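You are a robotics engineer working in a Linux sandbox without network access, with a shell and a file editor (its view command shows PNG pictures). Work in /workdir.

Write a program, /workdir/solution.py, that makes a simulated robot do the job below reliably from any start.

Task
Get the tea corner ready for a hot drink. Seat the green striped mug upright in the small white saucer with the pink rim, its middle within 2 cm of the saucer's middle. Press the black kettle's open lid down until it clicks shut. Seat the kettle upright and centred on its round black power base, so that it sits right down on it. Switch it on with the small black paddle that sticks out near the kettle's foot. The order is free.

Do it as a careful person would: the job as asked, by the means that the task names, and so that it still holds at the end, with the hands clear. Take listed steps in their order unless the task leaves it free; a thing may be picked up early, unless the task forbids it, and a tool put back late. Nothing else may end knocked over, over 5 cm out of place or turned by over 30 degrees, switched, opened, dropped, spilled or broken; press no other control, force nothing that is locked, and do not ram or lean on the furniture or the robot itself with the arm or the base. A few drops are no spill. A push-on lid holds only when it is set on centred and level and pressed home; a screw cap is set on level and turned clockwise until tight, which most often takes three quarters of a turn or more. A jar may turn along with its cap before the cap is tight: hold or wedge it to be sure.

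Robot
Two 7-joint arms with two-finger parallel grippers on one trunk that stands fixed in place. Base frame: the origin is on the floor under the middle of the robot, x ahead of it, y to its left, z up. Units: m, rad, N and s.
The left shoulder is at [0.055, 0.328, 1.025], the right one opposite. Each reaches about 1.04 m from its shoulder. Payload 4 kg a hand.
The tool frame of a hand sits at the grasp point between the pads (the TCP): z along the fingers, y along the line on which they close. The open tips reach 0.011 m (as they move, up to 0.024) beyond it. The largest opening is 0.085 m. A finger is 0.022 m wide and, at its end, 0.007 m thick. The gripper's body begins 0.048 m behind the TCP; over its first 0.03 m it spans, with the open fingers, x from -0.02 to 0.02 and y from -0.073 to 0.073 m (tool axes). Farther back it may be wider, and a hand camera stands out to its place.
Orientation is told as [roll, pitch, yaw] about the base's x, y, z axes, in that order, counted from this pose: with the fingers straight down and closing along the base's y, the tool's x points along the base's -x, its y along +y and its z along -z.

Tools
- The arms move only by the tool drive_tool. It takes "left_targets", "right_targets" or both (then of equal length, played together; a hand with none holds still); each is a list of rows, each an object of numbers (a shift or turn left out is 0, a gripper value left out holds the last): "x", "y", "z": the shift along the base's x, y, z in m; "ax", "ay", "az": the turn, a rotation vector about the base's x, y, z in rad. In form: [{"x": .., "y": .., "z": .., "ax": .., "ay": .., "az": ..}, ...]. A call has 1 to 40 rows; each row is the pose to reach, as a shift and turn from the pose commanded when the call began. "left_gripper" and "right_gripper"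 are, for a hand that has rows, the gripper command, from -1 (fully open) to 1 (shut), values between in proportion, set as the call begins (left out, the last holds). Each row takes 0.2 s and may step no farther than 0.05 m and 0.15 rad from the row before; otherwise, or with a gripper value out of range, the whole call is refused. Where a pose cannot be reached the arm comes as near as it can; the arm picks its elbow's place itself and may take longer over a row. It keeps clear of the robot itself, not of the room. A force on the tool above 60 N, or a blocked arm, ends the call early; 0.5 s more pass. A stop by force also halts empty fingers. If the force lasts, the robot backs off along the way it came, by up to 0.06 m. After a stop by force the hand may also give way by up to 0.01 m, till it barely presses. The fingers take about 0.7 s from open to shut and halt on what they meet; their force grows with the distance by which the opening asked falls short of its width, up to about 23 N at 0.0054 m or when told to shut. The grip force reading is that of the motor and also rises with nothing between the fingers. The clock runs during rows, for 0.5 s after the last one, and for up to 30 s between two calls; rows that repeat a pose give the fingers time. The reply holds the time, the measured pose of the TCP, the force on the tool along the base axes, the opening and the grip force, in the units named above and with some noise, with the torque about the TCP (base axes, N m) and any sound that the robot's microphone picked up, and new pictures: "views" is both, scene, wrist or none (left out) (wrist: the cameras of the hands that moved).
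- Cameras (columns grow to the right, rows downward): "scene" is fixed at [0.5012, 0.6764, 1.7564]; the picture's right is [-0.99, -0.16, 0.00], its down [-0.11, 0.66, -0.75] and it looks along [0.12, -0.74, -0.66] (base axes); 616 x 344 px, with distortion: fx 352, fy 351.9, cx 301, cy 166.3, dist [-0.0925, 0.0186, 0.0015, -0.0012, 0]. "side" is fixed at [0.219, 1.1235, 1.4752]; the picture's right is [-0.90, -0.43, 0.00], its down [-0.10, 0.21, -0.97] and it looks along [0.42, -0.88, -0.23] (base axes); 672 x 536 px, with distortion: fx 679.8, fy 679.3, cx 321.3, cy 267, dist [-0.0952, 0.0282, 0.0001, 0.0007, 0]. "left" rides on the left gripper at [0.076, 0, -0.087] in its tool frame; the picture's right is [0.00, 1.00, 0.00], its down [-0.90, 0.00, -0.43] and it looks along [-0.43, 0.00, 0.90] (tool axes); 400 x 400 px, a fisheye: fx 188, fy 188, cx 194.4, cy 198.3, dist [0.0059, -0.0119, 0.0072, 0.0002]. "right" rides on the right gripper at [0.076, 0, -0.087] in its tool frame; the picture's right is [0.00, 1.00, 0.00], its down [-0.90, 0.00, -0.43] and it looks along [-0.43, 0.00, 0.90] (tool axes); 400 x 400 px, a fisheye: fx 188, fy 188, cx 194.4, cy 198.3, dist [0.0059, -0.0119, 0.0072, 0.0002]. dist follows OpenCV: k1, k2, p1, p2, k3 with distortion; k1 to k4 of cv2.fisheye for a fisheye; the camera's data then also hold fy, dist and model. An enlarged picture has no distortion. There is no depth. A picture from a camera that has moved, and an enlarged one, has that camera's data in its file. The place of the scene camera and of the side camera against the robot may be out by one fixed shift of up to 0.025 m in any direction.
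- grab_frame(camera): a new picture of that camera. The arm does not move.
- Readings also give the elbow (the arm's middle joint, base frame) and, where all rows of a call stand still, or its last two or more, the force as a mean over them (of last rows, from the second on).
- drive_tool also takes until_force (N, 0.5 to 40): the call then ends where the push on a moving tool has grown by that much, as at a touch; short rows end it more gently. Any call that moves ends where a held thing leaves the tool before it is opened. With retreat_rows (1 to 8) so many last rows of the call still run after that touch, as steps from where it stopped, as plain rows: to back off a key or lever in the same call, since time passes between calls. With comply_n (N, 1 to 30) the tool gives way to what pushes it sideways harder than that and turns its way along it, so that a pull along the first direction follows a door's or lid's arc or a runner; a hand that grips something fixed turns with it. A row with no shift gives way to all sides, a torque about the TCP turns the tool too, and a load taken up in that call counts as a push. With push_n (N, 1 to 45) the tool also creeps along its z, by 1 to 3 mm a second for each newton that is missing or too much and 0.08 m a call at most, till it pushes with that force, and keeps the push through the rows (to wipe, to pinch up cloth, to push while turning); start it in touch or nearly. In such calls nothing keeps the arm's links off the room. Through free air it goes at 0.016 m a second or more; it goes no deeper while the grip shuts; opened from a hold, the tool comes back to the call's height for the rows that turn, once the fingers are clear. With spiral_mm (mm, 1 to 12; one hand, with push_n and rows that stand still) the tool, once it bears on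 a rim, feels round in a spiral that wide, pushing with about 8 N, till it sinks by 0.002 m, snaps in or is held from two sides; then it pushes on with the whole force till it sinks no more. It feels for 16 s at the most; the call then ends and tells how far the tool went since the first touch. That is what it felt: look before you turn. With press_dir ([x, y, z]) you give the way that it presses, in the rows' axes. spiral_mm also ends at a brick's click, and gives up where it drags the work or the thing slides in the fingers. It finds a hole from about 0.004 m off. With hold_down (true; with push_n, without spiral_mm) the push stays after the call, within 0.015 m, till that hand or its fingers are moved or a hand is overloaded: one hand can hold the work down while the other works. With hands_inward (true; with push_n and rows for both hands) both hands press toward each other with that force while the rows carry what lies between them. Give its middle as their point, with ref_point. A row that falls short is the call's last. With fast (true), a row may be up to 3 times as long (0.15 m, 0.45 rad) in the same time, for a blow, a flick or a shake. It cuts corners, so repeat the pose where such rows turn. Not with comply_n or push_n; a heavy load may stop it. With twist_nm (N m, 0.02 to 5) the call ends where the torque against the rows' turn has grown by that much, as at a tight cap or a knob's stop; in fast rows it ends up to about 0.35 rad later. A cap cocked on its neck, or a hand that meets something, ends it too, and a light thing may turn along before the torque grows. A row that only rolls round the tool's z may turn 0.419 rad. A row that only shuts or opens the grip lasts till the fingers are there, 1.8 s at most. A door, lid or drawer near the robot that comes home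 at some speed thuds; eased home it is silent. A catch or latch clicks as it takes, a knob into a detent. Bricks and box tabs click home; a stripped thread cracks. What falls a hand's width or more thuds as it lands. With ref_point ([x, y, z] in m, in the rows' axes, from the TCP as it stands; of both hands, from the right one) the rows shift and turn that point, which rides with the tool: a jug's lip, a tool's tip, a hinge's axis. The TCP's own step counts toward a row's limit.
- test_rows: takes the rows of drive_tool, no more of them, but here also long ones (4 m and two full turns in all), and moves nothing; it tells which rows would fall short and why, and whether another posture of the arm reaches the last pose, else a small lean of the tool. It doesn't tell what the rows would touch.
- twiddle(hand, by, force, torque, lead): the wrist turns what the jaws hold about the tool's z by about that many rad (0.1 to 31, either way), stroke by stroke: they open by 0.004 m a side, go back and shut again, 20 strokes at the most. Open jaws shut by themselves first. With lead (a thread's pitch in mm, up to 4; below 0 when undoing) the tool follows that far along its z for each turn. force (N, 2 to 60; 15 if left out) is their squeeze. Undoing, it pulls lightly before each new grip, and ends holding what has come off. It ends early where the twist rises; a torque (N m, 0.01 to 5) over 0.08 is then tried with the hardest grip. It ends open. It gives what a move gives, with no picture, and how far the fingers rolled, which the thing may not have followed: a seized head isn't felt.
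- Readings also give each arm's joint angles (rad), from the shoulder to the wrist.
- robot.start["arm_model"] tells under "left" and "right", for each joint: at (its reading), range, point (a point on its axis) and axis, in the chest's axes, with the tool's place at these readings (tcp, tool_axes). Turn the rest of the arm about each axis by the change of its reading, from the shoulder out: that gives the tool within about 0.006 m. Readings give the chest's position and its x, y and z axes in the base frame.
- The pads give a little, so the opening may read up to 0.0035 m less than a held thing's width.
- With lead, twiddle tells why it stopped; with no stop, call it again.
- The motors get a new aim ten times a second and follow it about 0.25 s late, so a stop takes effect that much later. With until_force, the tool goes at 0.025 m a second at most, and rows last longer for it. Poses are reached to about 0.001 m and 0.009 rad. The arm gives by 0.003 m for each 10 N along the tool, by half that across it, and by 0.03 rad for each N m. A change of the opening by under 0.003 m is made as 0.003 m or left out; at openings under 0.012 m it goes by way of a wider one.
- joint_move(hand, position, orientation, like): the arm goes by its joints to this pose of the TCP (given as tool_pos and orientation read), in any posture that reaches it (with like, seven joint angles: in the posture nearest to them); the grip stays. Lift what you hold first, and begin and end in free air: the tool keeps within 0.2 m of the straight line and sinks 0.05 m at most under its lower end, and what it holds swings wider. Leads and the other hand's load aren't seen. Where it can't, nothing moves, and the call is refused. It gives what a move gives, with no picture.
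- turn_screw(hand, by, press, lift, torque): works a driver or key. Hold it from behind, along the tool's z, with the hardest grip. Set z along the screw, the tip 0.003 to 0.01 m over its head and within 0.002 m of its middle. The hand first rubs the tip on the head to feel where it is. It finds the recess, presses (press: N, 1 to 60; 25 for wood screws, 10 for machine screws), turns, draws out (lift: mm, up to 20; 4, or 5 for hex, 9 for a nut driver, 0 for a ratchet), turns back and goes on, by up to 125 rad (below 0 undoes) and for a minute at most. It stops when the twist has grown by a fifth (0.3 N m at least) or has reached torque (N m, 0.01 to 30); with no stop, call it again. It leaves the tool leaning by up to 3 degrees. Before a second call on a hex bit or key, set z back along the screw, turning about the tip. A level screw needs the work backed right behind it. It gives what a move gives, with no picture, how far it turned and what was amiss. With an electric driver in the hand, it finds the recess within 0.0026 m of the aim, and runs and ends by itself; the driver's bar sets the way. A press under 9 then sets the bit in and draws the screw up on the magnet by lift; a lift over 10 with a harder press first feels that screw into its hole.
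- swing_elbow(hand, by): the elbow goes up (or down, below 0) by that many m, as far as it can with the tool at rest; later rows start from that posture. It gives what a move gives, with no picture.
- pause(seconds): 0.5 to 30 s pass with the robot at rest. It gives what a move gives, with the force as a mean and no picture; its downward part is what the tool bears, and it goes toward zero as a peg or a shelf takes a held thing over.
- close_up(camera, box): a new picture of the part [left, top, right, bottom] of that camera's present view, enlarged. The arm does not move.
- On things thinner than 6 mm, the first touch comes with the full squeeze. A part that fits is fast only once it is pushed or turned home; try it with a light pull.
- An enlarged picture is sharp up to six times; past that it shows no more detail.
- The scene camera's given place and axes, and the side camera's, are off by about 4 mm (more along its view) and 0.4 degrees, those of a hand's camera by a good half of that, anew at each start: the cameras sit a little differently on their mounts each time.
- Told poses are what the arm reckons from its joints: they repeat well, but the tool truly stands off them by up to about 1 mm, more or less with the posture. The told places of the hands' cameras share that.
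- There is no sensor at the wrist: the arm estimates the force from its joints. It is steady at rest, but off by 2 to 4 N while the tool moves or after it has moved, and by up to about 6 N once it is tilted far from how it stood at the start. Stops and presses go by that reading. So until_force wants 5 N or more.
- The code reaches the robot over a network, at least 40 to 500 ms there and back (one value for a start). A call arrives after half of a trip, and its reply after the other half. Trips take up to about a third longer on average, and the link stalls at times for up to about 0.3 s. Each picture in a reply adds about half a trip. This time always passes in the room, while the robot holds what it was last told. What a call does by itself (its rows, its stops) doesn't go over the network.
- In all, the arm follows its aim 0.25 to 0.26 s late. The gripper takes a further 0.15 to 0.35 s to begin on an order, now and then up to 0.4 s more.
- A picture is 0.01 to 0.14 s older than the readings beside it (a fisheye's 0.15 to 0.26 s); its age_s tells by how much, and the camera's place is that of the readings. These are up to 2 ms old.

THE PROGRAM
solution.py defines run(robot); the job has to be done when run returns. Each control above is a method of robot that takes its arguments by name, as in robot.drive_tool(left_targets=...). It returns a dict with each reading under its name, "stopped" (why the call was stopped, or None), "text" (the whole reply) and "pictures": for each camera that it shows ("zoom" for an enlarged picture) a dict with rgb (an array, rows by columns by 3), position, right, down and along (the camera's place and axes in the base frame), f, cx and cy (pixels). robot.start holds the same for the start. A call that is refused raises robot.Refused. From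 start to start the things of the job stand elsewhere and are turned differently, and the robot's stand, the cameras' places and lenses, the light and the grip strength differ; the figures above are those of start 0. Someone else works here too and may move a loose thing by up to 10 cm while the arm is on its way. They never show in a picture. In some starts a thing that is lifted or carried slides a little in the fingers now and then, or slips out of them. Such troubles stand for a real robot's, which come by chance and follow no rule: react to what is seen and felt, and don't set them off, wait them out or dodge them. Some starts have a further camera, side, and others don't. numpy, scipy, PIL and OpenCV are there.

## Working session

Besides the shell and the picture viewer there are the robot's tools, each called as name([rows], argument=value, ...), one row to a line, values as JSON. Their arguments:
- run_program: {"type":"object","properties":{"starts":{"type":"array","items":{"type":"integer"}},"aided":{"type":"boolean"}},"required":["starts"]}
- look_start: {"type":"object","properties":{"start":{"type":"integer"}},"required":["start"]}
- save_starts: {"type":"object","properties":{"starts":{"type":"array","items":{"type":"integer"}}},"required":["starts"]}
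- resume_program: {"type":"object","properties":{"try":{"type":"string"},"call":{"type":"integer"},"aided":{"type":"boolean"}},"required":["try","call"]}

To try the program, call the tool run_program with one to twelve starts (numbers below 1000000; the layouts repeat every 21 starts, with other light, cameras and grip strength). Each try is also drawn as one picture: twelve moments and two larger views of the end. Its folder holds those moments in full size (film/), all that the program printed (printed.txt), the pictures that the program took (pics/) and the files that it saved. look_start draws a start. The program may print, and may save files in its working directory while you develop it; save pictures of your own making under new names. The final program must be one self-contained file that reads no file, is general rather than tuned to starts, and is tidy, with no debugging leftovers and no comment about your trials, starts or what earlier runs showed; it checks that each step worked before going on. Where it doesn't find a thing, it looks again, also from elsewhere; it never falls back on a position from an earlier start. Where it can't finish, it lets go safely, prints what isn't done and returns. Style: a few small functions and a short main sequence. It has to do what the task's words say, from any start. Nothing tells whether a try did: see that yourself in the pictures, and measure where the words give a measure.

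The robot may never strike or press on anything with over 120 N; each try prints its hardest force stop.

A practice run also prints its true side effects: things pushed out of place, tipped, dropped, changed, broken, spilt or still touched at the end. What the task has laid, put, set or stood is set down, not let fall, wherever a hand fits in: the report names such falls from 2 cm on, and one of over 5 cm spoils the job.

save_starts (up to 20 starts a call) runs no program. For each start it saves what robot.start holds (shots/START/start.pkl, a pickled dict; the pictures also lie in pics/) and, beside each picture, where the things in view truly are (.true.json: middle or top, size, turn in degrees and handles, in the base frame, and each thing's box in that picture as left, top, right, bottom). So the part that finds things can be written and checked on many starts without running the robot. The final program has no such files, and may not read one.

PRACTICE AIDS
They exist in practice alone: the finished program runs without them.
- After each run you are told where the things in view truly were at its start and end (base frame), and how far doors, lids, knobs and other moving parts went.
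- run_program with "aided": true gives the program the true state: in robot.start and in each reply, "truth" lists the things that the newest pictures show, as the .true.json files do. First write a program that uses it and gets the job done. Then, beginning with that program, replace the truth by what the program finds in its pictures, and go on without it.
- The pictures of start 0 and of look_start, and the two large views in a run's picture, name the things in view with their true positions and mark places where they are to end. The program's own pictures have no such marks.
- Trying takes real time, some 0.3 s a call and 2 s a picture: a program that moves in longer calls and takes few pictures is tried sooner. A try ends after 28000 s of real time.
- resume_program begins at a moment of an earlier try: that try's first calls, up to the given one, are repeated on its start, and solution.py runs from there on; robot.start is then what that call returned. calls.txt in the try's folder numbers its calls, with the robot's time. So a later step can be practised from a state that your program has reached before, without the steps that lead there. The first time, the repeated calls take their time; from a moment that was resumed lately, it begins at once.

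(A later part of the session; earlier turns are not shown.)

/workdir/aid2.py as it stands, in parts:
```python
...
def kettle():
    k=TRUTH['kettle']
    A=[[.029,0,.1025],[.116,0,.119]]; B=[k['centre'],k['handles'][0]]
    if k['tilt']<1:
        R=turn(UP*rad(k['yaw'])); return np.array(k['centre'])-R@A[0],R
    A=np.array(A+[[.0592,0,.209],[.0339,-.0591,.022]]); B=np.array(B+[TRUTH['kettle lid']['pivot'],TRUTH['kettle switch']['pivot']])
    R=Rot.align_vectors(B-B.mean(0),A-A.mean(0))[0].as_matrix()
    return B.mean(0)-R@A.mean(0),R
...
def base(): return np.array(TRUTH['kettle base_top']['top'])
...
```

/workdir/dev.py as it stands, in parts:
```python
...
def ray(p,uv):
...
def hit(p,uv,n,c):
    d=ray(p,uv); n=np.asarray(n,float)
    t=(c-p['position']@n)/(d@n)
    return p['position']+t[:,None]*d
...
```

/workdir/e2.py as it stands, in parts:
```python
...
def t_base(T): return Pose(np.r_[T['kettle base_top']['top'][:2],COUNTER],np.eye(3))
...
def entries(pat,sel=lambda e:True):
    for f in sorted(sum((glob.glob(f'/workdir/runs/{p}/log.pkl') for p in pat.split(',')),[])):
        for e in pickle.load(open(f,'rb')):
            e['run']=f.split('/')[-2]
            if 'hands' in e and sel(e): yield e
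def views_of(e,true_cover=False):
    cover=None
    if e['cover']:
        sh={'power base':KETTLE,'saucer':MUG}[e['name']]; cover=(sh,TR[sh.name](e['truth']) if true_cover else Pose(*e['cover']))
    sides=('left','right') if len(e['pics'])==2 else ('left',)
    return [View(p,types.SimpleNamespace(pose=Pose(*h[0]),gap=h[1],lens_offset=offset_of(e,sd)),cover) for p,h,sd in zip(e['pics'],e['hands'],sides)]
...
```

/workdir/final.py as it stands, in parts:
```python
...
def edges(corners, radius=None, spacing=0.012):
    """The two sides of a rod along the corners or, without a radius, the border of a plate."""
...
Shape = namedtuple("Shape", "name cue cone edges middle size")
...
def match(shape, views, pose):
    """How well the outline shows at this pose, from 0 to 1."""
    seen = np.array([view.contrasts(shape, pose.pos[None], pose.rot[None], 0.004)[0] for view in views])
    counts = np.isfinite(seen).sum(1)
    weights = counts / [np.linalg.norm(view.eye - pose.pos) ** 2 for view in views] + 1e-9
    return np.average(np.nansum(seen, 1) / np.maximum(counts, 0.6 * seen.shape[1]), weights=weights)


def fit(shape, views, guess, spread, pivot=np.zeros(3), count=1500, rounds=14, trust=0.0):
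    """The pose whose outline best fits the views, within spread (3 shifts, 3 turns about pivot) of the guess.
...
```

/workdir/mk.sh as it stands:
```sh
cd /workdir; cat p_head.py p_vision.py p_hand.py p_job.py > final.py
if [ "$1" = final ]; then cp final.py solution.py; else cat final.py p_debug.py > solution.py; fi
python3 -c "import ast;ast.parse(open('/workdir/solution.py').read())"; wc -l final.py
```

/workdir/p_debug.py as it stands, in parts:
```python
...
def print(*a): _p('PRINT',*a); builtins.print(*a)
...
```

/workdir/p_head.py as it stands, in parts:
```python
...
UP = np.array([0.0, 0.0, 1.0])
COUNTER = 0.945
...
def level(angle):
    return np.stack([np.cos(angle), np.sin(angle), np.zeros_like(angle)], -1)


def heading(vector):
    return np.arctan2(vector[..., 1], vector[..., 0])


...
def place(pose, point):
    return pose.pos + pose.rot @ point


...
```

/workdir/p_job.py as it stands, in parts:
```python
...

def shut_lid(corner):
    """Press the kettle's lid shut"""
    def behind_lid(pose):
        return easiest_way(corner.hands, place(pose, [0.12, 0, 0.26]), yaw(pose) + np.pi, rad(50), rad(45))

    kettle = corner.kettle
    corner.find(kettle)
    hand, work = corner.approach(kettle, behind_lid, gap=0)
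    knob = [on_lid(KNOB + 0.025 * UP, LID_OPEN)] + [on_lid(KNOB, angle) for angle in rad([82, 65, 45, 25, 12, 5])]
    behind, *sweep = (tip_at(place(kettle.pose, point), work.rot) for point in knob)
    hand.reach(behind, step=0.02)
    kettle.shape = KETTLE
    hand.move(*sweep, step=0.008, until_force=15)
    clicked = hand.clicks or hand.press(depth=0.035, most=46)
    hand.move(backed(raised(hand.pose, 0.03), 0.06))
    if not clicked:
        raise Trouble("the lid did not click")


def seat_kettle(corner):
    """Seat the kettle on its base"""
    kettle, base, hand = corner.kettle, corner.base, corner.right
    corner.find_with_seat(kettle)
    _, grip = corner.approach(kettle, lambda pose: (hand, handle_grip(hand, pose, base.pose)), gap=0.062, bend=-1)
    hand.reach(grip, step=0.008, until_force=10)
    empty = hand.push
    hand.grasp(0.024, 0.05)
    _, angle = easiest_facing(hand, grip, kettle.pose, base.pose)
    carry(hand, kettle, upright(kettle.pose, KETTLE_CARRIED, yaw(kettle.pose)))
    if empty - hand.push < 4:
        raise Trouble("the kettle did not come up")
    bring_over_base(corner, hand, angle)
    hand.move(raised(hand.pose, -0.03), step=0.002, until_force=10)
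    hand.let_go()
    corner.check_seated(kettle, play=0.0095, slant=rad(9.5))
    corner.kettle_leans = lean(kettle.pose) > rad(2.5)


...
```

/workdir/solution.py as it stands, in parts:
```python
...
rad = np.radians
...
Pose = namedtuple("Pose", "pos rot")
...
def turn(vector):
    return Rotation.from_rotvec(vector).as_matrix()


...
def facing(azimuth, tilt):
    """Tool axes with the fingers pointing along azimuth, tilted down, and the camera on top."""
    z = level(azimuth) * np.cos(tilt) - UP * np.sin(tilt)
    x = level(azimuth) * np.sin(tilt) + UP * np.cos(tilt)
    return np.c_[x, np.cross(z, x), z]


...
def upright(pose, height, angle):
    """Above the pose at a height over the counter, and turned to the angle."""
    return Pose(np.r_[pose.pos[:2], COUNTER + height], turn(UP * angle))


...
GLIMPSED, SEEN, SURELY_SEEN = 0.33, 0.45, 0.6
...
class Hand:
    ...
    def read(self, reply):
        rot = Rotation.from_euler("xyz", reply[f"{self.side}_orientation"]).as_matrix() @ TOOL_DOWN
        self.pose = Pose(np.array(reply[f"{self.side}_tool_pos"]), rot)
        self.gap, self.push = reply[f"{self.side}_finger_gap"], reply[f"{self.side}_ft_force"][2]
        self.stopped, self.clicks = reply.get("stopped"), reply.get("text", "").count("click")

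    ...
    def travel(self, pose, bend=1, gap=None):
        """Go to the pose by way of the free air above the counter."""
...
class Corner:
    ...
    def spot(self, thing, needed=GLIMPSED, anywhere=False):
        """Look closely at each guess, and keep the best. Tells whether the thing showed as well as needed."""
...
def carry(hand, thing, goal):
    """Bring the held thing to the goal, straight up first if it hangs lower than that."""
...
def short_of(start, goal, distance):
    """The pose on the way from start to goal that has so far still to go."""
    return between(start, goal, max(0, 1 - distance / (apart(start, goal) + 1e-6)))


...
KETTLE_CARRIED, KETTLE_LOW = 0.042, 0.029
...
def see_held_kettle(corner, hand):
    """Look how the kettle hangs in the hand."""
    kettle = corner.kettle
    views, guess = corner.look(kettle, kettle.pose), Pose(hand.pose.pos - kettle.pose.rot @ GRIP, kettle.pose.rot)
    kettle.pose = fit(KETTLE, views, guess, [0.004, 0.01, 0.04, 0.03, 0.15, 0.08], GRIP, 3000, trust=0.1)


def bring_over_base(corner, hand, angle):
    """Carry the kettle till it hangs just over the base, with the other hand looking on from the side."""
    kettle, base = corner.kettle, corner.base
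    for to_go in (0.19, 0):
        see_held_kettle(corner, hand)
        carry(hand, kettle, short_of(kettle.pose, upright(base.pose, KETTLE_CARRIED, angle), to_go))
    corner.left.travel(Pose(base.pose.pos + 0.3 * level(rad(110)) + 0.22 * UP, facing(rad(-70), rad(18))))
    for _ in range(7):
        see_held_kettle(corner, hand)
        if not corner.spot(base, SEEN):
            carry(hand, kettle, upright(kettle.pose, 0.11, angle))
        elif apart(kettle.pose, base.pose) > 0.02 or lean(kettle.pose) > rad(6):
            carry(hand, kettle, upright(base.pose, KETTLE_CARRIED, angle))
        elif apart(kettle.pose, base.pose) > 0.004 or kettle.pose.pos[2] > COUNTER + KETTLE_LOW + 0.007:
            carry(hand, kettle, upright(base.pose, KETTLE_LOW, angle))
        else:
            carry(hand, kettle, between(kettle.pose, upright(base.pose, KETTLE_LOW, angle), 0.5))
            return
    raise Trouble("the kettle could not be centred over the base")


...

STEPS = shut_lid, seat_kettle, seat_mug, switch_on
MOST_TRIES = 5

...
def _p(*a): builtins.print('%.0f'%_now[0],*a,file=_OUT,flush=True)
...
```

View /workdir/v/a.png

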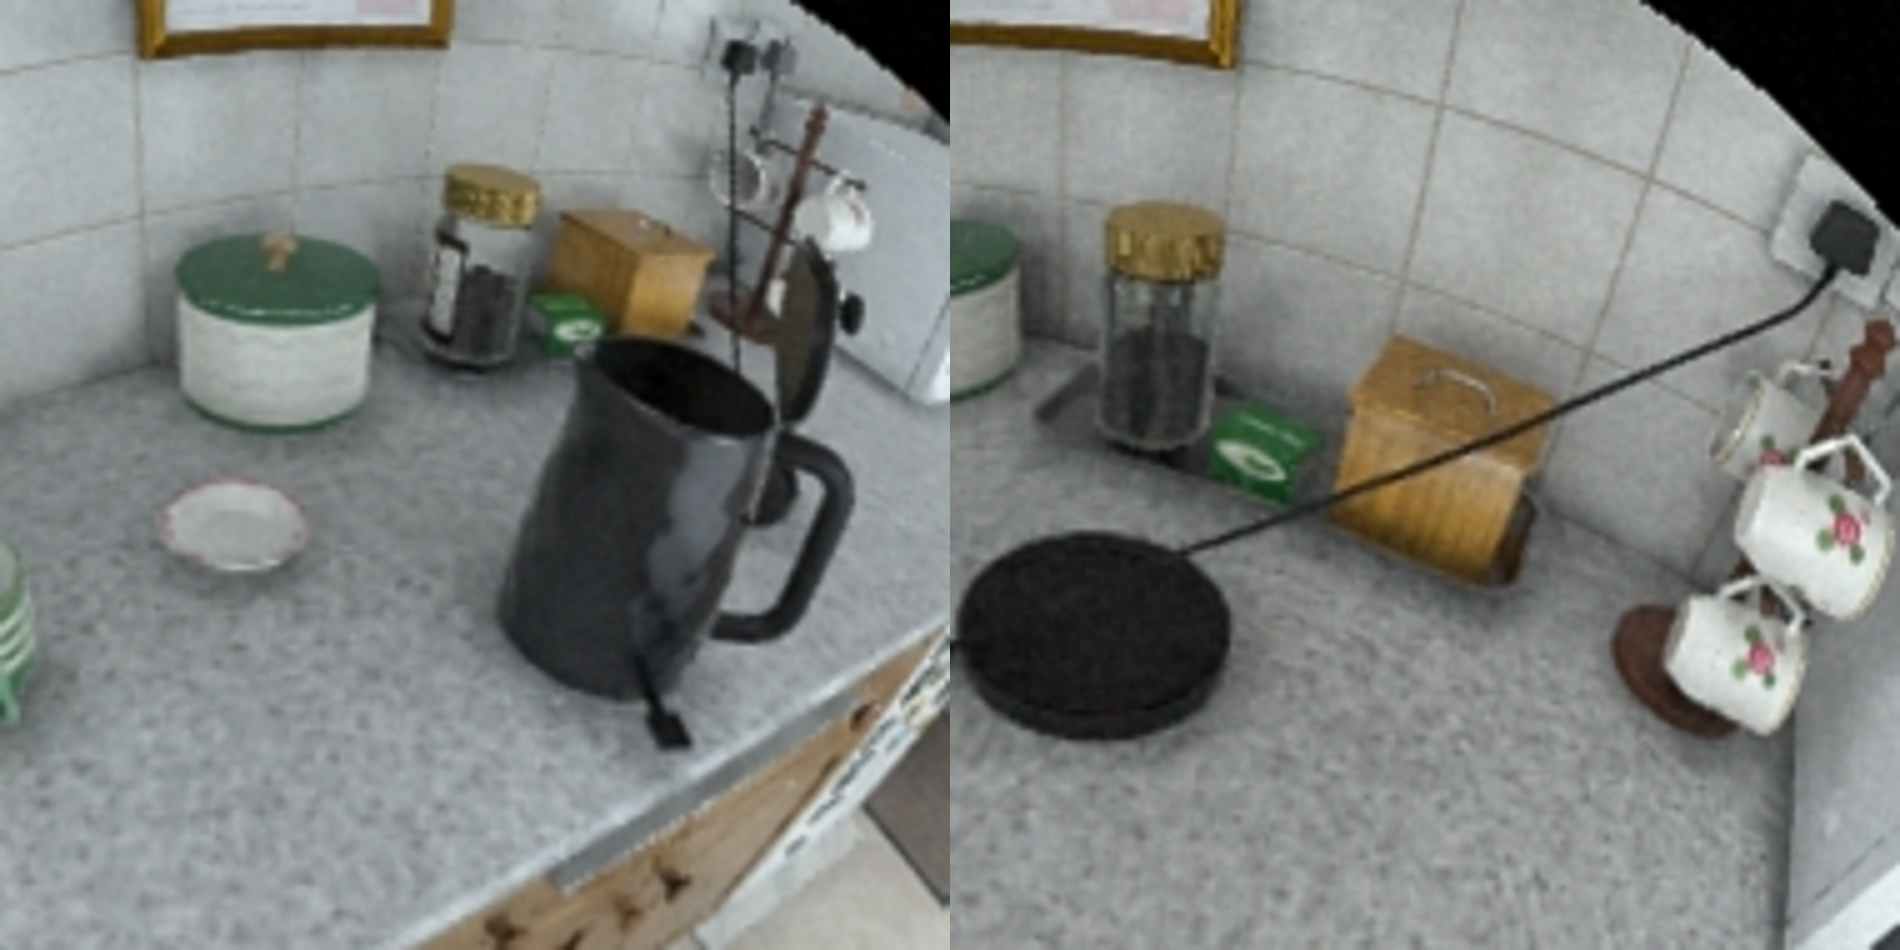

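```bash
cd /workdir && cat > c1.py <<'E'
from e2 import *
from dev import ray,hit
es=list(entries('022_start100'))
e=es[0]; L,R=[v.picture for v in views_of(e)]; VL,VR=views_of(e)
L=dict(L,position=VL.eye); R=dict(R,position=VR.eye)
f=lambda u,v,x0:(x0+(u+.5)/5-.5,20+(v+.5)/5-.5)
l=ray(L,[f(732,100,150),f(737,370,150)]); nl=np.cross(*l); nl/=np.linalg.norm(nl)
pts=hit(R,[f(u-950,v,170) for u,v in((955,645),(1190,552),(1500,432),(1780,320),(1830,270))],nl,nl@L['position'])
print(pts.round(3)); d=pts[3]-pts[1]; print('heading',np.degrees(heading(d)),'rise',np.degrees(np.arcsin(d[2]/np.linalg.norm(d))))
B=np.array([.776,-.26,.945]); n=level(heading(d)+np.pi/2); print('side of centre',(pts-B)@n,'along',(pts-B)@level(heading(d)))
print('tray',hit(R,[f(u-950,v,170) for u,v in((1040,420),(1250,500),(1490,595))],UP,.96).round(3))
print('jar,tea,box',hit(R,[f(u-950,v,170) for u,v in((1150,465),(1212,485),(1290,505),(1335,525),(1485,585))],UP,.95).round(3))
E
python3 c1.py
```

```text
[[ 0.71  -0.198  0.971]
 [ 0.803 -0.305  1.022]
 [ 0.93  -0.445  1.102]
 [ 1.074 -0.595  1.208]
 [ 1.107 -0.619  1.253]]
heading -46.97943019761415 rise 25.151229503523947
side of centre [-0.00606507 -0.01082646 -0.01350381 -0.01082646 -0.00307738] along [-0.09088285  0.05121852  0.2402644   0.44844437  0.48863787]
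tray [[ 0.971 -0.099  0.96 ]
 [ 0.955 -0.289  0.96 ]
 [ 0.96  -0.477  0.96 ]]
jar,tea,box [[ 0.969 -0.2    0.95 ]
 [ 0.971 -0.252  0.95 ]
 [ 0.981 -0.313  0.95 ]
 [ 0.978 -0.351  0.95 ]
 [ 0.982 -0.472  0.95 ]]
```

```bash
cd /workdir && cat > c2.py <<'E'
from e2 import *
CORD=Shape("cord","dark",None,edges([[0.09,0,0.107],[0.37,0,0.238]],0.003),0.1,0.3)
done=set()
for e in entries('017*,018*,019*,022*,008_start16',lambda e:e['at'] is None and len(e['pics'])==2):
    key=(e['run'],e['tag'][:8])
    if key in done or not(e['tag'].startswith('shut_lid') or e['tag'].startswith('seat_ket')): continue
    if min(abs(h[0][0][1]) for h in e['hands'])<.44: continue
    done.add(key)
    try: b=t_base(e['truth'])
    except KeyError: continue
    e['cover']=None; vs=views_of(e); t=time.time()
    p=fit(CORD,vs,b,[.04,.04,.02,.1,.1,np.pi/2],0.065*UP,count=20000)
    d=p.rot@[.28,0,.131]; c=place(p,[0,0,.065])
    print(e['run'],int(e['run'].split('start')[1])%21,e['tag'][:12],'M %.2f'%match(CORD,vs,p),['%.2f'%match(CORD,[v],p) for v in vs],'head %.0f rise %.0f side %.3f z %.3f'%(np.degrees(heading(d)),np.degrees(np.arcsin(d[2]/np.linalg.norm(d))),(c-b.pos)@level(heading(d)+np.pi/2),c[2]-COUNTER),'%.1fs'%(time.time()-t),flush=True)
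E
python3 c2.py
```

```text
017_start44 2 shut_lid/fin M 0.31 ['0.69', '0.16'] head -60 rise 27 side 0.019 z 0.068 0.5s
017_start44 2 seat_kettle/ M 0.31 ['0.68', '0.16'] head -60 rise 26 side 0.020 z 0.068 0.4s
017_start47 5 shut_lid/fin M 0.26 ['0.19', '0.28'] head -45 rise 21 side -0.032 z 0.049 0.4s
017_start47 5 seat_kettle/ M 0.22 ['0.05', '0.27'] head -40 rise 20 side -0.042 z 0.045 0.4s
017_start48 6 shut_lid/fin M 0.21 ['0.12', '0.24'] head -55 rise 29 side -0.051 z 0.080 0.5s
017_start48 6 seat_kettle/ M 0.17 ['0.09', '0.19'] head 17 rise 19 side -0.024 z 0.062 0.4s
017_start52 10 shut_lid/fin M 0.53 ['0.14', '0.66'] head -45 rise 29 side 0.018 z 0.082 0.5s
017_start52 10 seat_kettle/ M 0.53 ['0.14', '0.65'] head -45 rise 29 side 0.018 z 0.084 0.4s
017_start53 11 shut_lid/fin M 0.25 ['0.62', '0.12'] head -61 rise 23 side -0.002 z 0.071 0.4s
017_start53 11 seat_kettle/ M 0.24 ['0.62', '0.09'] head -61 rise 24 side -0.002 z 0.063 0.4s
017_start56 14 shut_lid/fin M 0.30 ['0.16', '0.33'] head -44 rise 21 side -0.001 z 0.080 0.5s
017_start56 14 seat_kettle/ M 0.28 ['0.08', '0.34'] head -47 rise 25 side 0.006 z 0.069 0.4s
018_start44 2 shut_lid/fin M 0.31 ['0.65', '0.17'] head -60 rise 26 side 0.018 z 0.057 0.4s
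018_start44 2 seat_kettle/ M 0.31 ['0.65', '0.17'] head -60 rise 27 side 0.019 z 0.053 0.4s
018_start46 4 shut_lid/fin M 0.38 ['0.38', '0.38'] head -60 rise 22 side 0.003 z 0.046 0.4s
018_start46 4 seat_kettle/ M 0.31 ['0.12', '0.38'] head -55 rise 18 side -0.010 z 0.052 0.4s
018_start47 5 shut_lid/fin M 0.28 ['0.23', '0.29'] head -45 rise 19 side -0.034 z 0.045 0.4s
018_start47 5 seat_kettle/ M 0.24 ['0.07', '0.30'] head -36 rise 18 side -0.056 z 0.046 0.4s
018_start50 8 shut_lid/fin M 0.16 ['0.10', '0.18'] head 36 rise 22 side -0.025 z 0.057 0.5s
018_start50 8 seat_kettle/ M 0.15 ['0.05', '0.19'] head 36 rise 19 side -0.022 z 0.045 0.4s
018_start52 10 shut_lid/fin M 0.53 ['0.15', '0.65'] head -44 rise 29 side 0.012 z 0.085 0.4s
018_start52 10 seat_kettle/ M 0.48 ['0.08', '0.61'] head -47 rise 31 side 0.010 z 0.078 0.4s
018_start53 11 shut_lid/fin M 0.24 ['0.58', '0.11'] head -62 rise 29 side -0.002 z 0.054 0.5s
018_start53 11 seat_kettle/ M 0.25 ['0.62', '0.11'] head -61 rise 22 side -0.002 z 0.069 0.4s
019_start21 0 shut_lid/fin M 0.22 ['0.15', '0.24'] head -36 rise 22 side 0.017 z 0.079 0.5s
019_start21 0 seat_kettle/ M 0.21 ['0.14', '0.23'] head -30 rise 19 side -0.009 z 0.081 0.4s
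019_start26 5 shut_lid/fin M 0.24 ['0.21', '0.26'] head -48 rise 19 side -0.019 z 0.047 0.5s
019_start26 5 seat_kettle/ M 0.23 ['0.06', '0.28'] head -37 rise 18 side -0.054 z 0.045 0.4s
019_start38 17 shut_lid/fin M 0.27 ['0.13', '0.32'] head -42 rise 25 side -0.004 z 0.046 0.5s
019_start38 17 seat_kettle/ M 0.28 ['0.16', '0.32'] head -39 rise 19 side -0.013 z 0.062 0.4s
019_start43 1 shut_lid/fin M 0.28 ['0.76', '0.07'] head -62 rise 29 side -0.009 z 0.082 0.4s
019_start43 1 seat_kettle/ M 0.31 ['0.73', '0.09'] head -63 rise 28 side -0.009 z 0.081 0.5s
019_start45 3 shut_lid/fin M 0.17 ['0.15', '0.18'] head -78 rise 18 side 0.020 z 0.078 0.5s
019_start45 3 seat_kettle/ M 0.20 ['0.48', '0.07'] head -59 rise 21 side 0.055 z 0.066 0.5s
019_start49 7 shut_lid/fin M 0.28 ['0.03', '0.34'] head -50 rise 25 side -0.017 z 0.077 0.5s
019_start49 7 seat_kettle/ M 0.29 ['0.18', '0.33'] head -50 rise 25 side 0.004 z 0.052 0.4s
019_start51 9 shut_lid/fin M 0.42 ['0.14', '0.49'] head -26 rise 25 side -0.027 z 0.085 0.5s
019_start51 9 seat_kettle/ M 0.40 ['0.14', '0.48'] head -27 rise 28 side -0.016 z 0.054 0.4s
019_start54 12 shut_lid/fin M 0.26 ['0.20', '0.28'] head -49 rise 30 side 0.014 z 0.046 0.4s
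019_start54 12 seat_kettle/ M 0.28 ['0.13', '0.32'] head -31 rise 20 side -0.023 z 0.075 0.5s
019_start55 13 shut_lid/fin M 0.30 ['0.05', '0.37'] head -92 rise 25 side 0.016 z 0.078 0.5s
019_start55 13 seat_kettle/ M 0.29 ['0.03', '0.37'] head -88 rise 21 side 0.034 z 0.064 0.5s
019_start57 15 shut_lid/fin M 0.22 ['0.12', '0.25'] head -38 rise 25 side -0.007 z 0.077 0.5s
019_start57 15 seat_kettle/ M 0.22 ['0.09', '0.26'] head -35 rise 24 side -0.024 z 0.069 0.5s
019_start58 16 shut_lid/fin M 0.59 ['0.27', '0.71'] head -50 rise 30 side -0.044 z 0.070 0.5s
019_start58 16 seat_kettle/ M 0.66 ['0.42', '0.77'] head -47 rise 27 side -0.004 z 0.049 0.4s
019_start60 18 shut_lid/fin M 0.21 ['0.12', '0.24'] head -42 rise 21 side -0.018 z 0.059 0.5s
019_start60 18 seat_kettle/ M 0.21 ['0.11', '0.24'] head -42 rise 21 side -0.018 z 0.064 0.5s
022_start100 16 shut_lid/fin M 0.65 ['0.39', '0.76'] head -46 rise 25 side -0.016 z 0.059 0.4s
022_start100 16 seat_kettle/ M 0.66 ['0.44', '0.75'] head -48 rise 28 side -0.003 z 0.048 0.4s
022_start108 3 shut_lid/fin M 0.16 ['0.10', '0.19'] head -90 rise 18 side -0.019 z 0.085 0.5s
022_start108 3 seat_kettle/ M 0.11 ['0.05', '0.14'] head 68 rise 30 side 0.052 z 0.075 0.4s
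022_start29 8 shut_lid/fin M 0.18 ['0.07', '0.22'] head 37 rise 19 side -0.028 z 0.053 0.4s
022_start29 8 seat_kettle/ M 0.19 ['0.12', '0.22'] head 37 rise 18 side -0.027 z 0.045 0.4s
022_start43 1 shut_lid/fin M 0.29 ['0.74', '0.07'] head -63 rise 26 side -0.007 z 0.085 0.4s
022_start43 1 seat_kettle/ M 0.29 ['0.78', '0.07'] head -62 rise 29 side -0.010 z 0.079 0.4s
022_start51 9 shut_lid/fin M 0.40 ['0.14', '0.46'] head -26 rise 27 side -0.022 z 0.071 0.4s
022_start51 9 seat_kettle/ M 0.39 ['0.09', '0.47'] head -26 rise 27 side -0.023 z 0.076 0.4s
```

```bash
cd /workdir && mkdir -p old5 && cp p_*.py old5/ && sh mk.sh && python3 - <<'E'
s=open('solution.py').read()
a='''    for to_go in (0.19, 0):
        see_held_kettle(corner, hand)
        carry(hand, kettle, short_of(kettle.pose, upright(base.pose, KETTLE_CARRIED, angle), to_go))
    corner.left.travel(Pose(base.pose.pos + 0.3 * level(rad(110)) + 0.22 * UP, facing(rad(-70), rad(18))))
'''
b='''    aside = Pose(base.pose.pos + 0.12 * level(rad(223)), base.pose.rot)
    for to_go in (0.19, 0):
        see_held_kettle(corner, hand)
        carry(hand, kettle, short_of(kettle.pose, upright(aside, KETTLE_CARRIED, angle), to_go))
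    corner.left.travel(Pose(base.pose.pos + 0.3 * level(rad(110)) + 0.22 * UP, facing(rad(-70), rad(18))))
    for to_go in (0.12, 0.08, 0.05, 0.025, 0):
        see_held_kettle(corner, hand)
        corner.spot(base, SEEN)
        _p('BASE', _T['kettle base_top'])
        carry(hand, kettle, upright(short_of(kettle.pose, base.pose, to_go), KETTLE_LOW + 0.002, angle))
'''
assert a in s; s=s.replace(a,b)
s=s.replace('STEPS = shut_lid, seat_kettle, seat_mug, switch_on\nMOST_TRIES = 5','STEPS = shut_lid, seat_kettle, switch_on\nMOST_TRIES = 1')
open('solution.py','w').write(s)
E
```

```text
778 final.py
```

run_program(starts=[58,16], aided=true)

```text
start 58: the program ran to its end; ended at 210 s after 140 calls; force stops 0; side effects: none; picture: runs/023_start58/film.png
truly, at the start (base frame, m): green mug middle [0.794, 0.398, 0.993], turned 180.0 degrees; rose saucer middle [0.857, 0.19, 0.955], turned 30.0 degrees; kettle lid middle [0.624, -0.019, 1.209], turned to 81.9 degrees (shut 0.0, open 82.0); kettle middle [0.641, -0.004, 1.047], turned -139.0 degrees; kettle base top [0.776, -0.26, 0.962], turned 12.0 degrees; kettle switch middle [0.562, 0.051, 0.967], turned to -0.0 degrees (shut 0.0, open 14.0); kettle base middle [0.776, -0.26, 0.956], turned 82.0 degrees
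truly, at the end (base frame, m): green mug middle [0.794, 0.398, 0.993], turned 180.0 degrees; rose saucer middle [0.857, 0.19, 0.955], turned 30.0 degrees; kettle lid middle [0.807, -0.256, 1.17], turned to -0.0 degrees (shut 0.0, open 82.0); kettle middle [0.79, -0.275, 1.063], turned -131.0 degrees; kettle base top [0.807, -0.248, 0.962], turned -16.0 degrees; kettle switch middle [0.705, -0.232, 0.974], turned to 14.0 degrees (shut 0.0, open 14.0)
truly, parts that move: kettle lid turns from 0 (shut) to 82 (open) degrees: 81.9 at the start, -0 to 81.9 on the way, -0 at the end; kettle switch turns from 0 (shut) to 14 (open) degrees: -0 at the start, -0 to 14 on the way, 14 at the end; pull-out table slides from 0 (shut) to 340 (open) mm: 0 at the start, 0 to 0 on the way, 0 at the end; strip lamp switch turns from 0 (shut) to 18 (open) degrees: 0 at the start, 0 to 0 on the way, 0 at the end; odds drawer slides from 0 (shut) to 350 (open) mm: 0 at the start, 0 to 0 on the way, 0 at the end; egg cup drawer slides from 0 (shut) to 350 (open) mm: 0 at the start, 0 to 0 on the way, 0 at the end; tea box lid turns from 0 (shut) to 92 (open) degrees: -0 at the start, -0 to -0 on the way, -0 at the end
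The tea corner is ready.

start 16: the program ran to its end; ended at 199 s after 137 calls; force stops 0; side effects: none; picture: runs/023_start16/film.png
truly, at the start (base frame, m): green mug middle [0.794, 0.398, 0.993], turned 180.0 degrees; rose saucer middle [0.857, 0.19, 0.955], turned 30.0 degrees; kettle lid middle [0.624, -0.019, 1.209], turned to 81.9 degrees (shut 0.0, open 82.0); kettle middle [0.641, -0.004, 1.047], turned -139.0 degrees; kettle base top [0.776, -0.26, 0.962], turned 12.0 degrees; kettle switch middle [0.562, 0.051, 0.967], turned to -0.0 degrees (shut 0.0, open 14.0); kettle base middle [0.776, -0.26, 0.956], turned 82.0 degrees
truly, at the end (base frame, m): green mug middle [0.794, 0.398, 0.993], turned 180.0 degrees; rose saucer middle [0.857, 0.19, 0.955], turned 30.0 degrees; kettle lid middle [0.803, -0.253, 1.17], turned to -0.0 degrees (shut 0.0, open 82.0); kettle middle [0.786, -0.272, 1.063], turned -130.0 degrees; kettle switch middle [0.7, -0.231, 0.974], turned to 14.0 degrees (shut 0.0, open 14.0)
truly, parts that move: kettle lid turns from 0 (shut) to 82 (open) degrees: 81.9 at the start, -0 to 81.9 on the way, -0 at the end; kettle switch turns from 0 (shut) to 14 (open) degrees: -0 at the start, -0 to 14 on the way, 14 at the end; pull-out table slides from 0 (shut) to 340 (open) mm: 0 at the start, 0 to 0 on the way, 0 at the end; odds drawer slides from 0 (shut) to 350 (open) mm: 0 at the start, 0 to 0 on the way, 0 at the end; egg cup drawer slides from 0 (shut) to 350 (open) mm: 0 at the start, 0 to 0 on the way, 0 at the end; tea box lid turns from 0 (shut) to 92 (open) degrees: -0 at the start, -0 to -0 on the way, -0 at the end
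The tea corner is ready.
```

```bash
cd /workdir && for r in 023_start58 023_start16; do grep "BASE\|SEATED\|V held" runs/$r/log.txt | cut -c1-130; python3 - <<E
from e2 import *
for e in entries('$r'):
    t=e['truth'].get('kettle base_top')
    if e['t']>120: print(round(e['t']),t['top'],t['yaw'],end='; ')
print()
E
done; ls runs/023_start58/pics/*.png | sed 's/.*pics\///' | tr '\n' ' '
```

```text
102   V held #56 kettle [0.67  0.014 0.992] yaw -139 lean 1.2 M0.45 0.73z 0.25 ERR [-0. -0.  1.] [-0.  1. -1.]
106   V held #59 kettle [ 0.679 -0.15   0.991] yaw -136 lean 2.6 M0.38 0.68z 0.20 ERR [2. 1. 2.] [ 0. -0. -2.]
117   V held #64 kettle [ 0.683 -0.345  0.986] yaw -130 lean 1.3 M0.44 0.59z 0.29 ERR [-0.  1.  1.] [-0.  1. -1.]
117 BASE {'name': 'kettle base', 'top': [0.776, -0.26, 0.962], 'size': [0.02, 0.02], 'yaw': 12.0}
120   V held #69 kettle [ 0.687 -0.34   0.976] yaw -130 lean 0.2 M0.44 0.59z 0.29 ERR [1. 1. 2.] [ 0. -0. -1.]
120 BASE {'name': 'kettle base', 'top': [0.776, -0.26, 0.962], 'size': [0.02, 0.02], 'yaw': 12.0}
124   V held #74 kettle [ 0.716 -0.313  0.976] yaw -129 lean 0.1 M0.50 0.69z 0.30 ERR [0. 2. 1.] [-0.  0. -0.]
124 BASE {'name': 'kettle base', 'top': [0.776, -0.26, 0.962], 'size': [0.02, 0.02], 'yaw': 12.0}
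127   V held #79 kettle [ 0.737 -0.292  0.975] yaw -130 lean 0.4 M0.54 0.77z 0.30 ERR [-1.  3.  1.] [-0.  0.  0.]
127 BASE {'name': 'kettle base', 'top': [0.777, -0.26, 0.962], 'size': [0.02, 0.02], 'yaw': 11.0}
130   V held #84 kettle [ 0.758 -0.276  0.977] yaw -130 lean 0.6 M0.54 0.75z 0.28 ERR [-1.  2.  2.] [-0.  0. -0.]
130 BASE {'name': 'kettle base', 'top': [0.79, -0.257, 0.962], 'size': [0.02, 0.02], 'yaw': 1.0}
133   V held #89 kettle [ 0.79  -0.262  0.974] yaw -132 lean 1.1 M0.53 0.75z 0.23 ERR [-0. -2.  0.] [-1.  0. -1.]
137   V held #94 kettle [ 0.803 -0.254  0.974] yaw -131 lean 0.4 M0.52 0.73z 0.25 ERR [ 0. -2.  0.] [-1.  1. -1.]
140   V held #99 kettle [ 0.807 -0.25   0.974] yaw -131 lean 0.4 M0.51 0.71z 0.26 ERR [-1. -1.  1.] [-1.  1. -1.]
151   SEATED kettle off 5.4 lean 0.0 TRUE off 5.5 z 16.0 lean 0.0
124 [0.776, -0.26, 0.962] 12.0; 124 [0.776, -0.26, 0.962] 12.0; 127 [0.777, -0.26, 0.962] 11.0; 127 [0.777, -0.26, 0.962] 11.0; 130 [0.79, -0.257, 0.962] 1.0; 130 [0.79, -0.257, 0.962] 1.0; 133 [0.802, -0.252, 0.962] -11.0; 133 [0.802, -0.252, 0.962] -11.0; 137 [0.806, -0.249, 0.962] -15.0; 137 [0.806, -0.249, 0.962] -15.0; 140 [0.807, -0.248, 0.962] -15.0; 140 [0.807, -0.248, 0.962] -15.0; 151 [0.807, -0.248, 0.962] -16.0; 151 [0.807, -0.248, 0.962] -16.0; 151 [0.807, -0.248, 0.962] -16.0; 151 [0.807, -0.248, 0.962] -16.0; 183 [0.807, -0.248, 0.962] -16.0; 187 [0.807, -0.248, 0.962] -16.0; 187 [0.807, -0.248, 0.962] -16.0; 187 [0.807, -0.248, 0.962] -16.0; 
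100   V held #53 kettle [0.678 0.019 0.979] yaw -142 lean 5.7 M0.45 0.69z 0.20 ERR [2. 1. 3.] [-0. -1.  1.]
104   V held #56 kettle [ 0.684 -0.151  0.985] yaw -137 lean 3.0 M0.42 0.73z 0.16 ERR [ 2. -3.  1.] [-2. -1. -0.]
114   V held #61 kettle [ 0.69  -0.338  0.987] yaw -131 lean 1.6 M0.44 0.58z 0.22 ERR [2. 0. 1.] [-0. -1. -1.]
114 BASE {'name': 'kettle base', 'top': [0.776, -0.26, 0.962], 'size': [0.02, 0.02], 'yaw': 12.0}
116   V held #66 kettle [ 0.688 -0.337  0.976] yaw -130 lean 0.6 M0.44 0.58z 0.21 ERR [-1.  1.  1.] [-0.  0. -0.]
116 BASE {'name': 'kettle base', 'top': [0.776, -0.26, 0.962], 'size': [0.02, 0.02], 'yaw': 12.0}
119   V held #71 kettle [ 0.714 -0.31   0.975] yaw -130 lean 0.7 M0.54 0.74z 0.21 ERR [-1.  1. -0.] [ 0.  1. -1.]
119 BASE {'name': 'kettle base', 'top': [0.776, -0.26, 0.962], 'size': [0.02, 0.02], 'yaw': 12.0}
122   V held #76 kettle [ 0.737 -0.286  0.976] yaw -129 lean 0.6 M0.55 0.73z 0.21 ERR [1. 3. 1.] [ 1. -0. -0.]
122 BASE {'name': 'kettle base', 'top': [0.776, -0.26, 0.962], 'size': [0.02, 0.02], 'yaw': 12.0}
125   V held #81 kettle [ 0.756 -0.27   0.978] yaw -130 lean 0.5 M0.54 0.71z 0.21 ERR [-0.  5.  3.] [ 1. -0.  0.]
125 BASE {'name': 'kettle base', 'top': [0.79, -0.256, 0.962], 'size': [0.02, 0.02], 'yaw': 0.0}
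128   V held #86 kettle [ 0.785 -0.248  0.976] yaw -130 lean 0.2 M0.55 0.74z 0.19 ERR [-3.  6.  2.] [1. 0. 1.]
131   V held #91 kettle [ 0.798 -0.246  0.975] yaw -130 lean 0.3 M0.53 0.70z 0.18 ERR [-1.  5.  3.] [ 1. -0. -0.]
133   V held #96 kettle [ 0.802 -0.247  0.973] yaw -130 lean 0.9 M0.51 0.68z 0.18 ERR [-1.  3.  2.] [ 0.  0. -0.]
144   SEATED kettle off 3.2 lean 0.0 TRUE off 4.5 z 16.0 lean 0.0
122 [0.776, -0.26, 0.962] 12.0; 122 [0.776, -0.26, 0.962] 12.0; 125 [0.79, -0.256, 0.962] 0.0; 125 [0.79, -0.256, 0.962] 0.0; 128 [0.801, -0.249, 0.962] -12.0; 128 [0.801, -0.249, 0.962] -12.0; 131 [0.805, -0.247, 0.962] -16.0; 131 [0.805, -0.247, 0.962] -16.0; 133 [0.807, -0.246, 0.962] -17.0; 133 [0.807, -0.246, 0.962] -17.0; 144 [0.807, -0.246, 0.962] -17.0; 144 [0.807, -0.246, 0.962] -17.0; 144 [0.807, -0.246, 0.962] -17.0; 144 [0.807, -0.246, 0.962] -17.0; 172 [0.807, -0.246, 0.962] -17.0; 176 [0.807, -0.246, 0.962] -17.0; 176 [0.807, -0.246, 0.962] -17.0; 176 [0.807, -0.246, 0.962] -17.0; 
000_left.png 000_right.png 000_scene.png 000_side.png 009_left.png 010_right.png 011_zoom.png 013_zoom.png 017_zoom.png 018_right.png 019_left.png 020_right.png 021_zoom.png 022_right.png 025_zoom.png 026_right.png 027_left.png 028_right.png 029_zoom.png 030_right.png 044_zoom.png 045_zoom.png 046_left.png 047_right.png 048_zoom.png 049_zoom.png 053_zoom.png 054_right.png 056_zoom.png 057_right.png 059_left.png 060_right.png 061_zoom.png 062_right.png 068_zoom.png 069_right.png 071_zoom.png 072_right.png 077_zoom.png 078_right.png 079_zoom.png 081_zoom.png 083_zoom.png 084_right.png 085_zoom.png 086_zoom.png 088_zoom.png 089_right.png 090_zoom.png 092_zoom.png 094_zoom.png 095_right.png 096_zoom.png 097_zoom.png 099_zoom.png 100_right.png 101_zoom.png 102_zoom.png 105_zoom.png 106_right.png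 107_zoom.png 108_zoom.png 110_zoom.png 111_right.png 112_zoom.png 113_zoom.png 115_zoom.png 116_right.png 118_zoom.png 119_zoom.png 125_zoom.png 126_right.png 127_zoom.png 128_zoom.png 129_left.png 130_right.png 131_zoom.png 132_zoom.png 145_zoom.png 146_right.png 148_zoom.png 149_right.png 150_left.png 151_right.png 152_zoom.png 153_right.png 
```

```bash
cd /workdir && cat > c3.py <<'E'
import numpy as np
rad=np.radians
lv=lambda a:np.array([np.cos(a),np.sin(a)])
B0=np.array([.776,-.26]); PL=np.array([1.09,-.607]); 
def cord(P,K,r,sg):
    # cord from P to PL passing on side sg of K
    d=PL-P; n=sg*np.array([-d[1],d[0]])/np.linalg.norm(d)
    if (K-P)@n< -r or (K-P)@d<-r: return np.linalg.norm(d),d/np.linalg.norm(d)
    a=max(np.linalg.norm(P-K),r+1e-6); b=np.linalg.norm(PL-K)
    ha=np.arctan2(*(P-K)[::-1])-sg*np.arccos(r/a); hb=np.arctan2(*(PL-K)[::-1])+sg*np.arccos(r/b)
    arc=(sg*(ha-hb)+np.pi/2)%(2*np.pi)-np.pi/2
    if arc<0: return np.linalg.norm(d),d/np.linalg.norm(d)
    return np.sqrt(a*a-r*r)+np.sqrt(b*b-r*r)+r*arc, lv(ha-sg*np.pi/2)
def sim(way,sg=1,c=.07,R=.093,r=.075,give=0.0):
    B=B0.copy(); th=0; P=lambda:B+R*lv(rad(137)+th); L0=np.linalg.norm(PL-P())+give
    u=lv(rad(-47)); n=sg*lv(rad(43))
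    K=B+way[0][0]*u+way[0][1]*n; slack=0
    for w in list(way[1:])+[(0,0)]*6:
        G=B+w[0]*u+w[1]*n; K0=K
        for s in np.linspace(0,1,60):
            K=K0+s*(G-K0)
            for _ in range(500):
                L,f=cord(P(),K,r,sg)
                if L<=L0: slack=max(slack,(L0-L) if th else 0); break
                p=P()-B; B=B+f*5e-5; th+=(p[0]*f[1]-p[1]*f[0])/c**2*5e-5
    return 'shift %s |%.1f| turn %.1f slack %.1f'%(((B-B0)*100).round(1),100*np.linalg.norm(B-B0),np.degrees(th),100*slack)
for c in(.06,.07,.08): print(c,sim([(0,-.12)],c=c))
for c in (.07,):
  for way in ([(.06,-.12)],[(.12,-.12)],[(.05,-.12),(.05,0)],[(.08,-.12),(.08,0)],[(.08,-.12),(.08,-.02)],[(.12,-.12),(.12,0)],[(.03,-.12),(.03,0)],[(.05,-.12),(.05,-.015)]):
    print(way,sim(way,c=c))
print('wall side',sim([(0,-.12)],sg=-1))
E
python3 c3.py
```

```text
0.06 shift [ 2.4 -0.7] |2.5| turn -20.1 slack 0.0
0.07 shift [ 2.9 -0.7] |2.9| turn -18.6 slack 0.0
0.08 shift [ 3.3 -0.6] |3.4| turn -17.2 slack 0.0
[(0.06, -0.12)] shift [ 2.9 -0.8] |3.0| turn -17.8 slack 0.0
[(0.12, -0.12)] shift [ 2.9 -0.8] |3.0| turn -17.3 slack 0.0
[(0.05, -0.12), (0.05, 0)] shift [ 2.9 -1.2] |3.2| turn -14.8 slack 0.0
[(0.08, -0.12), (0.08, 0)] shift [ 3.  -1.3] |3.3| turn -13.8 slack 0.0
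[(0.08, -0.12), (0.08, -0.02)] shift [ 3.  -1.2] |3.2| turn -14.7 slack 0.0
[(0.12, -0.12), (0.12, 0)] shift [ 3.  -1.5] |3.3| turn -12.8 slack 0.0
[(0.03, -0.12), (0.03, 0)] shift [ 2.9 -1.1] |3.1| turn -15.8 slack 0.0
[(0.05, -0.12), (0.05, -0.015)] shift [ 2.9 -1.1] |3.1| turn -15.2 slack 0.0
wall side shift [ 0.5 -1.9] |2.0| turn 12.8 slack 0.0
```

```bash
cd /workdir && cat > mkx.py <<'E'
import sys,os
os.system('sh mk.sh')
s=open('solution.py').read()
a='''    for to_go in (0.19, 0):
        see_held_kettle(corner, hand)
        carry(hand, kettle, short_of(kettle.pose, upright(base.pose, KETTLE_CARRIED, angle), to_go))
    corner.left.travel(Pose(base.pose.pos + 0.3 * level(rad(110)) + 0.22 * UP, facing(rad(-70), rad(18))))
'''
b='''    aside = Pose(base.pose.pos + 0.12 * level(rad(223)), base.pose.rot)
    for to_go in (0.19, 0):
        see_held_kettle(corner, hand)
        carry(hand, kettle, short_of(kettle.pose, upright(aside, KETTLE_CARRIED, angle), to_go))
    corner.left.travel(Pose(base.pose.pos + 0.3 * level(rad(110)) + 0.22 * UP, facing(rad(-70), rad(18))))
    for along, across in %s:
        see_held_kettle(corner, hand)
        corner.spot(base, SEEN)
        _p('BASE', _T['kettle base_top'])
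        carry(hand, kettle, upright(Pose(base.pose.pos + turn(UP * rad(-47)) @ [along, across, 0], 0), KETTLE_LOW + 0.002, angle))
'''%sys.argv[1]
assert a in s; s=s.replace(a,b)
s=s.replace('STEPS = shut_lid, seat_kettle, seat_mug, switch_on\nMOST_TRIES = 5','STEPS = shut_lid, seat_kettle, switch_on\nMOST_TRIES = 1')
open('solution.py','w').write(s)
E
python3 mkx.py "((0.06,-0.09),(0.06,0),(0,0),(0,0))"
```

```text
778 final.py
```

run_program(starts=[58,37], aided=true)

```text
start 58: the program ran to its end; ended at 199 s after 127 calls; force stops 0; side effects: none; picture: runs/024_start58/film.png
truly, at the start (base frame, m): green mug middle [0.794, 0.398, 0.993], turned 180.0 degrees; rose saucer middle [0.857, 0.19, 0.955], turned 30.0 degrees; kettle lid middle [0.624, -0.019, 1.209], turned to 81.9 degrees (shut 0.0, open 82.0); kettle middle [0.641, -0.004, 1.047], turned -139.0 degrees; kettle base top [0.776, -0.26, 0.962], turned 12.0 degrees; kettle switch middle [0.562, 0.051, 0.967], turned to -0.0 degrees (shut 0.0, open 14.0); kettle base middle [0.776, -0.26, 0.956], turned 82.0 degrees
truly, at the end (base frame, m): green mug middle [0.794, 0.398, 0.993], turned 180.0 degrees; rose saucer middle [0.857, 0.19, 0.955], turned 30.0 degrees; kettle lid middle [0.8, -0.269, 1.172], turned to -0.0 degrees (shut 0.0, open 82.0); kettle middle [0.786, -0.289, 1.065], turned -131.0 degrees; kettle base top [0.802, -0.26, 0.962], turned -5.0 degrees; kettle switch middle [0.703, -0.248, 0.973], turned to 14.0 degrees (shut 0.0, open 14.0)
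truly, parts that move: kettle lid turns from 0 (shut) to 82 (open) degrees: 81.9 at the start, -0 to 81.9 on the way, -0 at the end; kettle switch turns from 0 (shut) to 14 (open) degrees: -0 at the start, -0 to 14 on the way, 14 at the end; pull-out table slides from 0 (shut) to 340 (open) mm: 0 at the start, 0 to 0 on the way, 0 at the end; strip lamp switch turns from 0 (shut) to 18 (open) degrees: 0 at the start, 0 to 0 on the way, 0 at the end; odds drawer slides from 0 (shut) to 350 (open) mm: 0 at the start, 0 to 0 on the way, 0 at the end; egg cup drawer slides from 0 (shut) to 350 (open) mm: 0 at the start, 0 to 0 on the way, 0 at the end; tea box lid turns from 0 (shut) to 92 (open) degrees: -0 at the start, -0 to -0 on the way, -0 at the end
The tea corner is ready.

start 37: the program ran to its end; ended at 187 s after 106 calls; force stops 0; side effects: none; picture: runs/024_start37/film.png
truly, at the start (base frame, m): green mug middle [0.794, 0.398, 0.993], turned 180.0 degrees; rose saucer middle [0.857, 0.19, 0.955], turned 30.0 degrees; kettle lid middle [0.624, -0.019, 1.209], turned to 81.9 degrees (shut 0.0, open 82.0); kettle middle [0.641, -0.004, 1.047], turned -139.0 degrees; kettle base top [0.776, -0.26, 0.962], turned 12.0 degrees; kettle switch middle [0.562, 0.051, 0.967], turned to -0.0 degrees (shut 0.0, open 14.0); kettle base middle [0.776, -0.26, 0.956], turned 82.0 degrees
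truly, at the end (base frame, m): green mug middle [0.794, 0.398, 0.993], turned 180.0 degrees; rose saucer middle [0.857, 0.19, 0.955], turned 30.0 degrees; kettle lid middle [0.804, -0.267, 1.17], turned to -0.0 degrees (shut 0.0, open 82.0); kettle middle [0.786, -0.286, 1.064], turned -133.0 degrees; kettle switch middle [0.702, -0.24, 0.983], turned to 0.0 degrees (shut 0.0, open 14.0)
truly, parts that move: kettle lid turns from 0 (shut) to 82 (open) degrees: 81.9 at the start, -0 to 81.9 on the way, -0 at the end; kettle switch turns from 0 (shut) to 14 (open) degrees: -0 at the start, -0 to -0 on the way, 0 at the end; pull-out table slides from 0 (shut) to 340 (open) mm: 0 at the start, 0 to 0 on the way, 0 at the end; odds drawer slides from 0 (shut) to 350 (open) mm: 0 at the start, 0 to 0 on the way, 0 at the end; egg cup drawer slides from 0 (shut) to 350 (open) mm: 0 at the start, 0 to 0 on the way, 0 at the end; tea box lid turns from 0 (shut) to 92 (open) degrees: -0 at the start, -0 to -0 on the way, -0 at the end
Seat the kettle on its base: the kettle does not stand in the middle of the power base.
Switch the kettle on: the kettle is not on its base.
Not done: Seat the kettle on its base; Switch the kettle on.
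```

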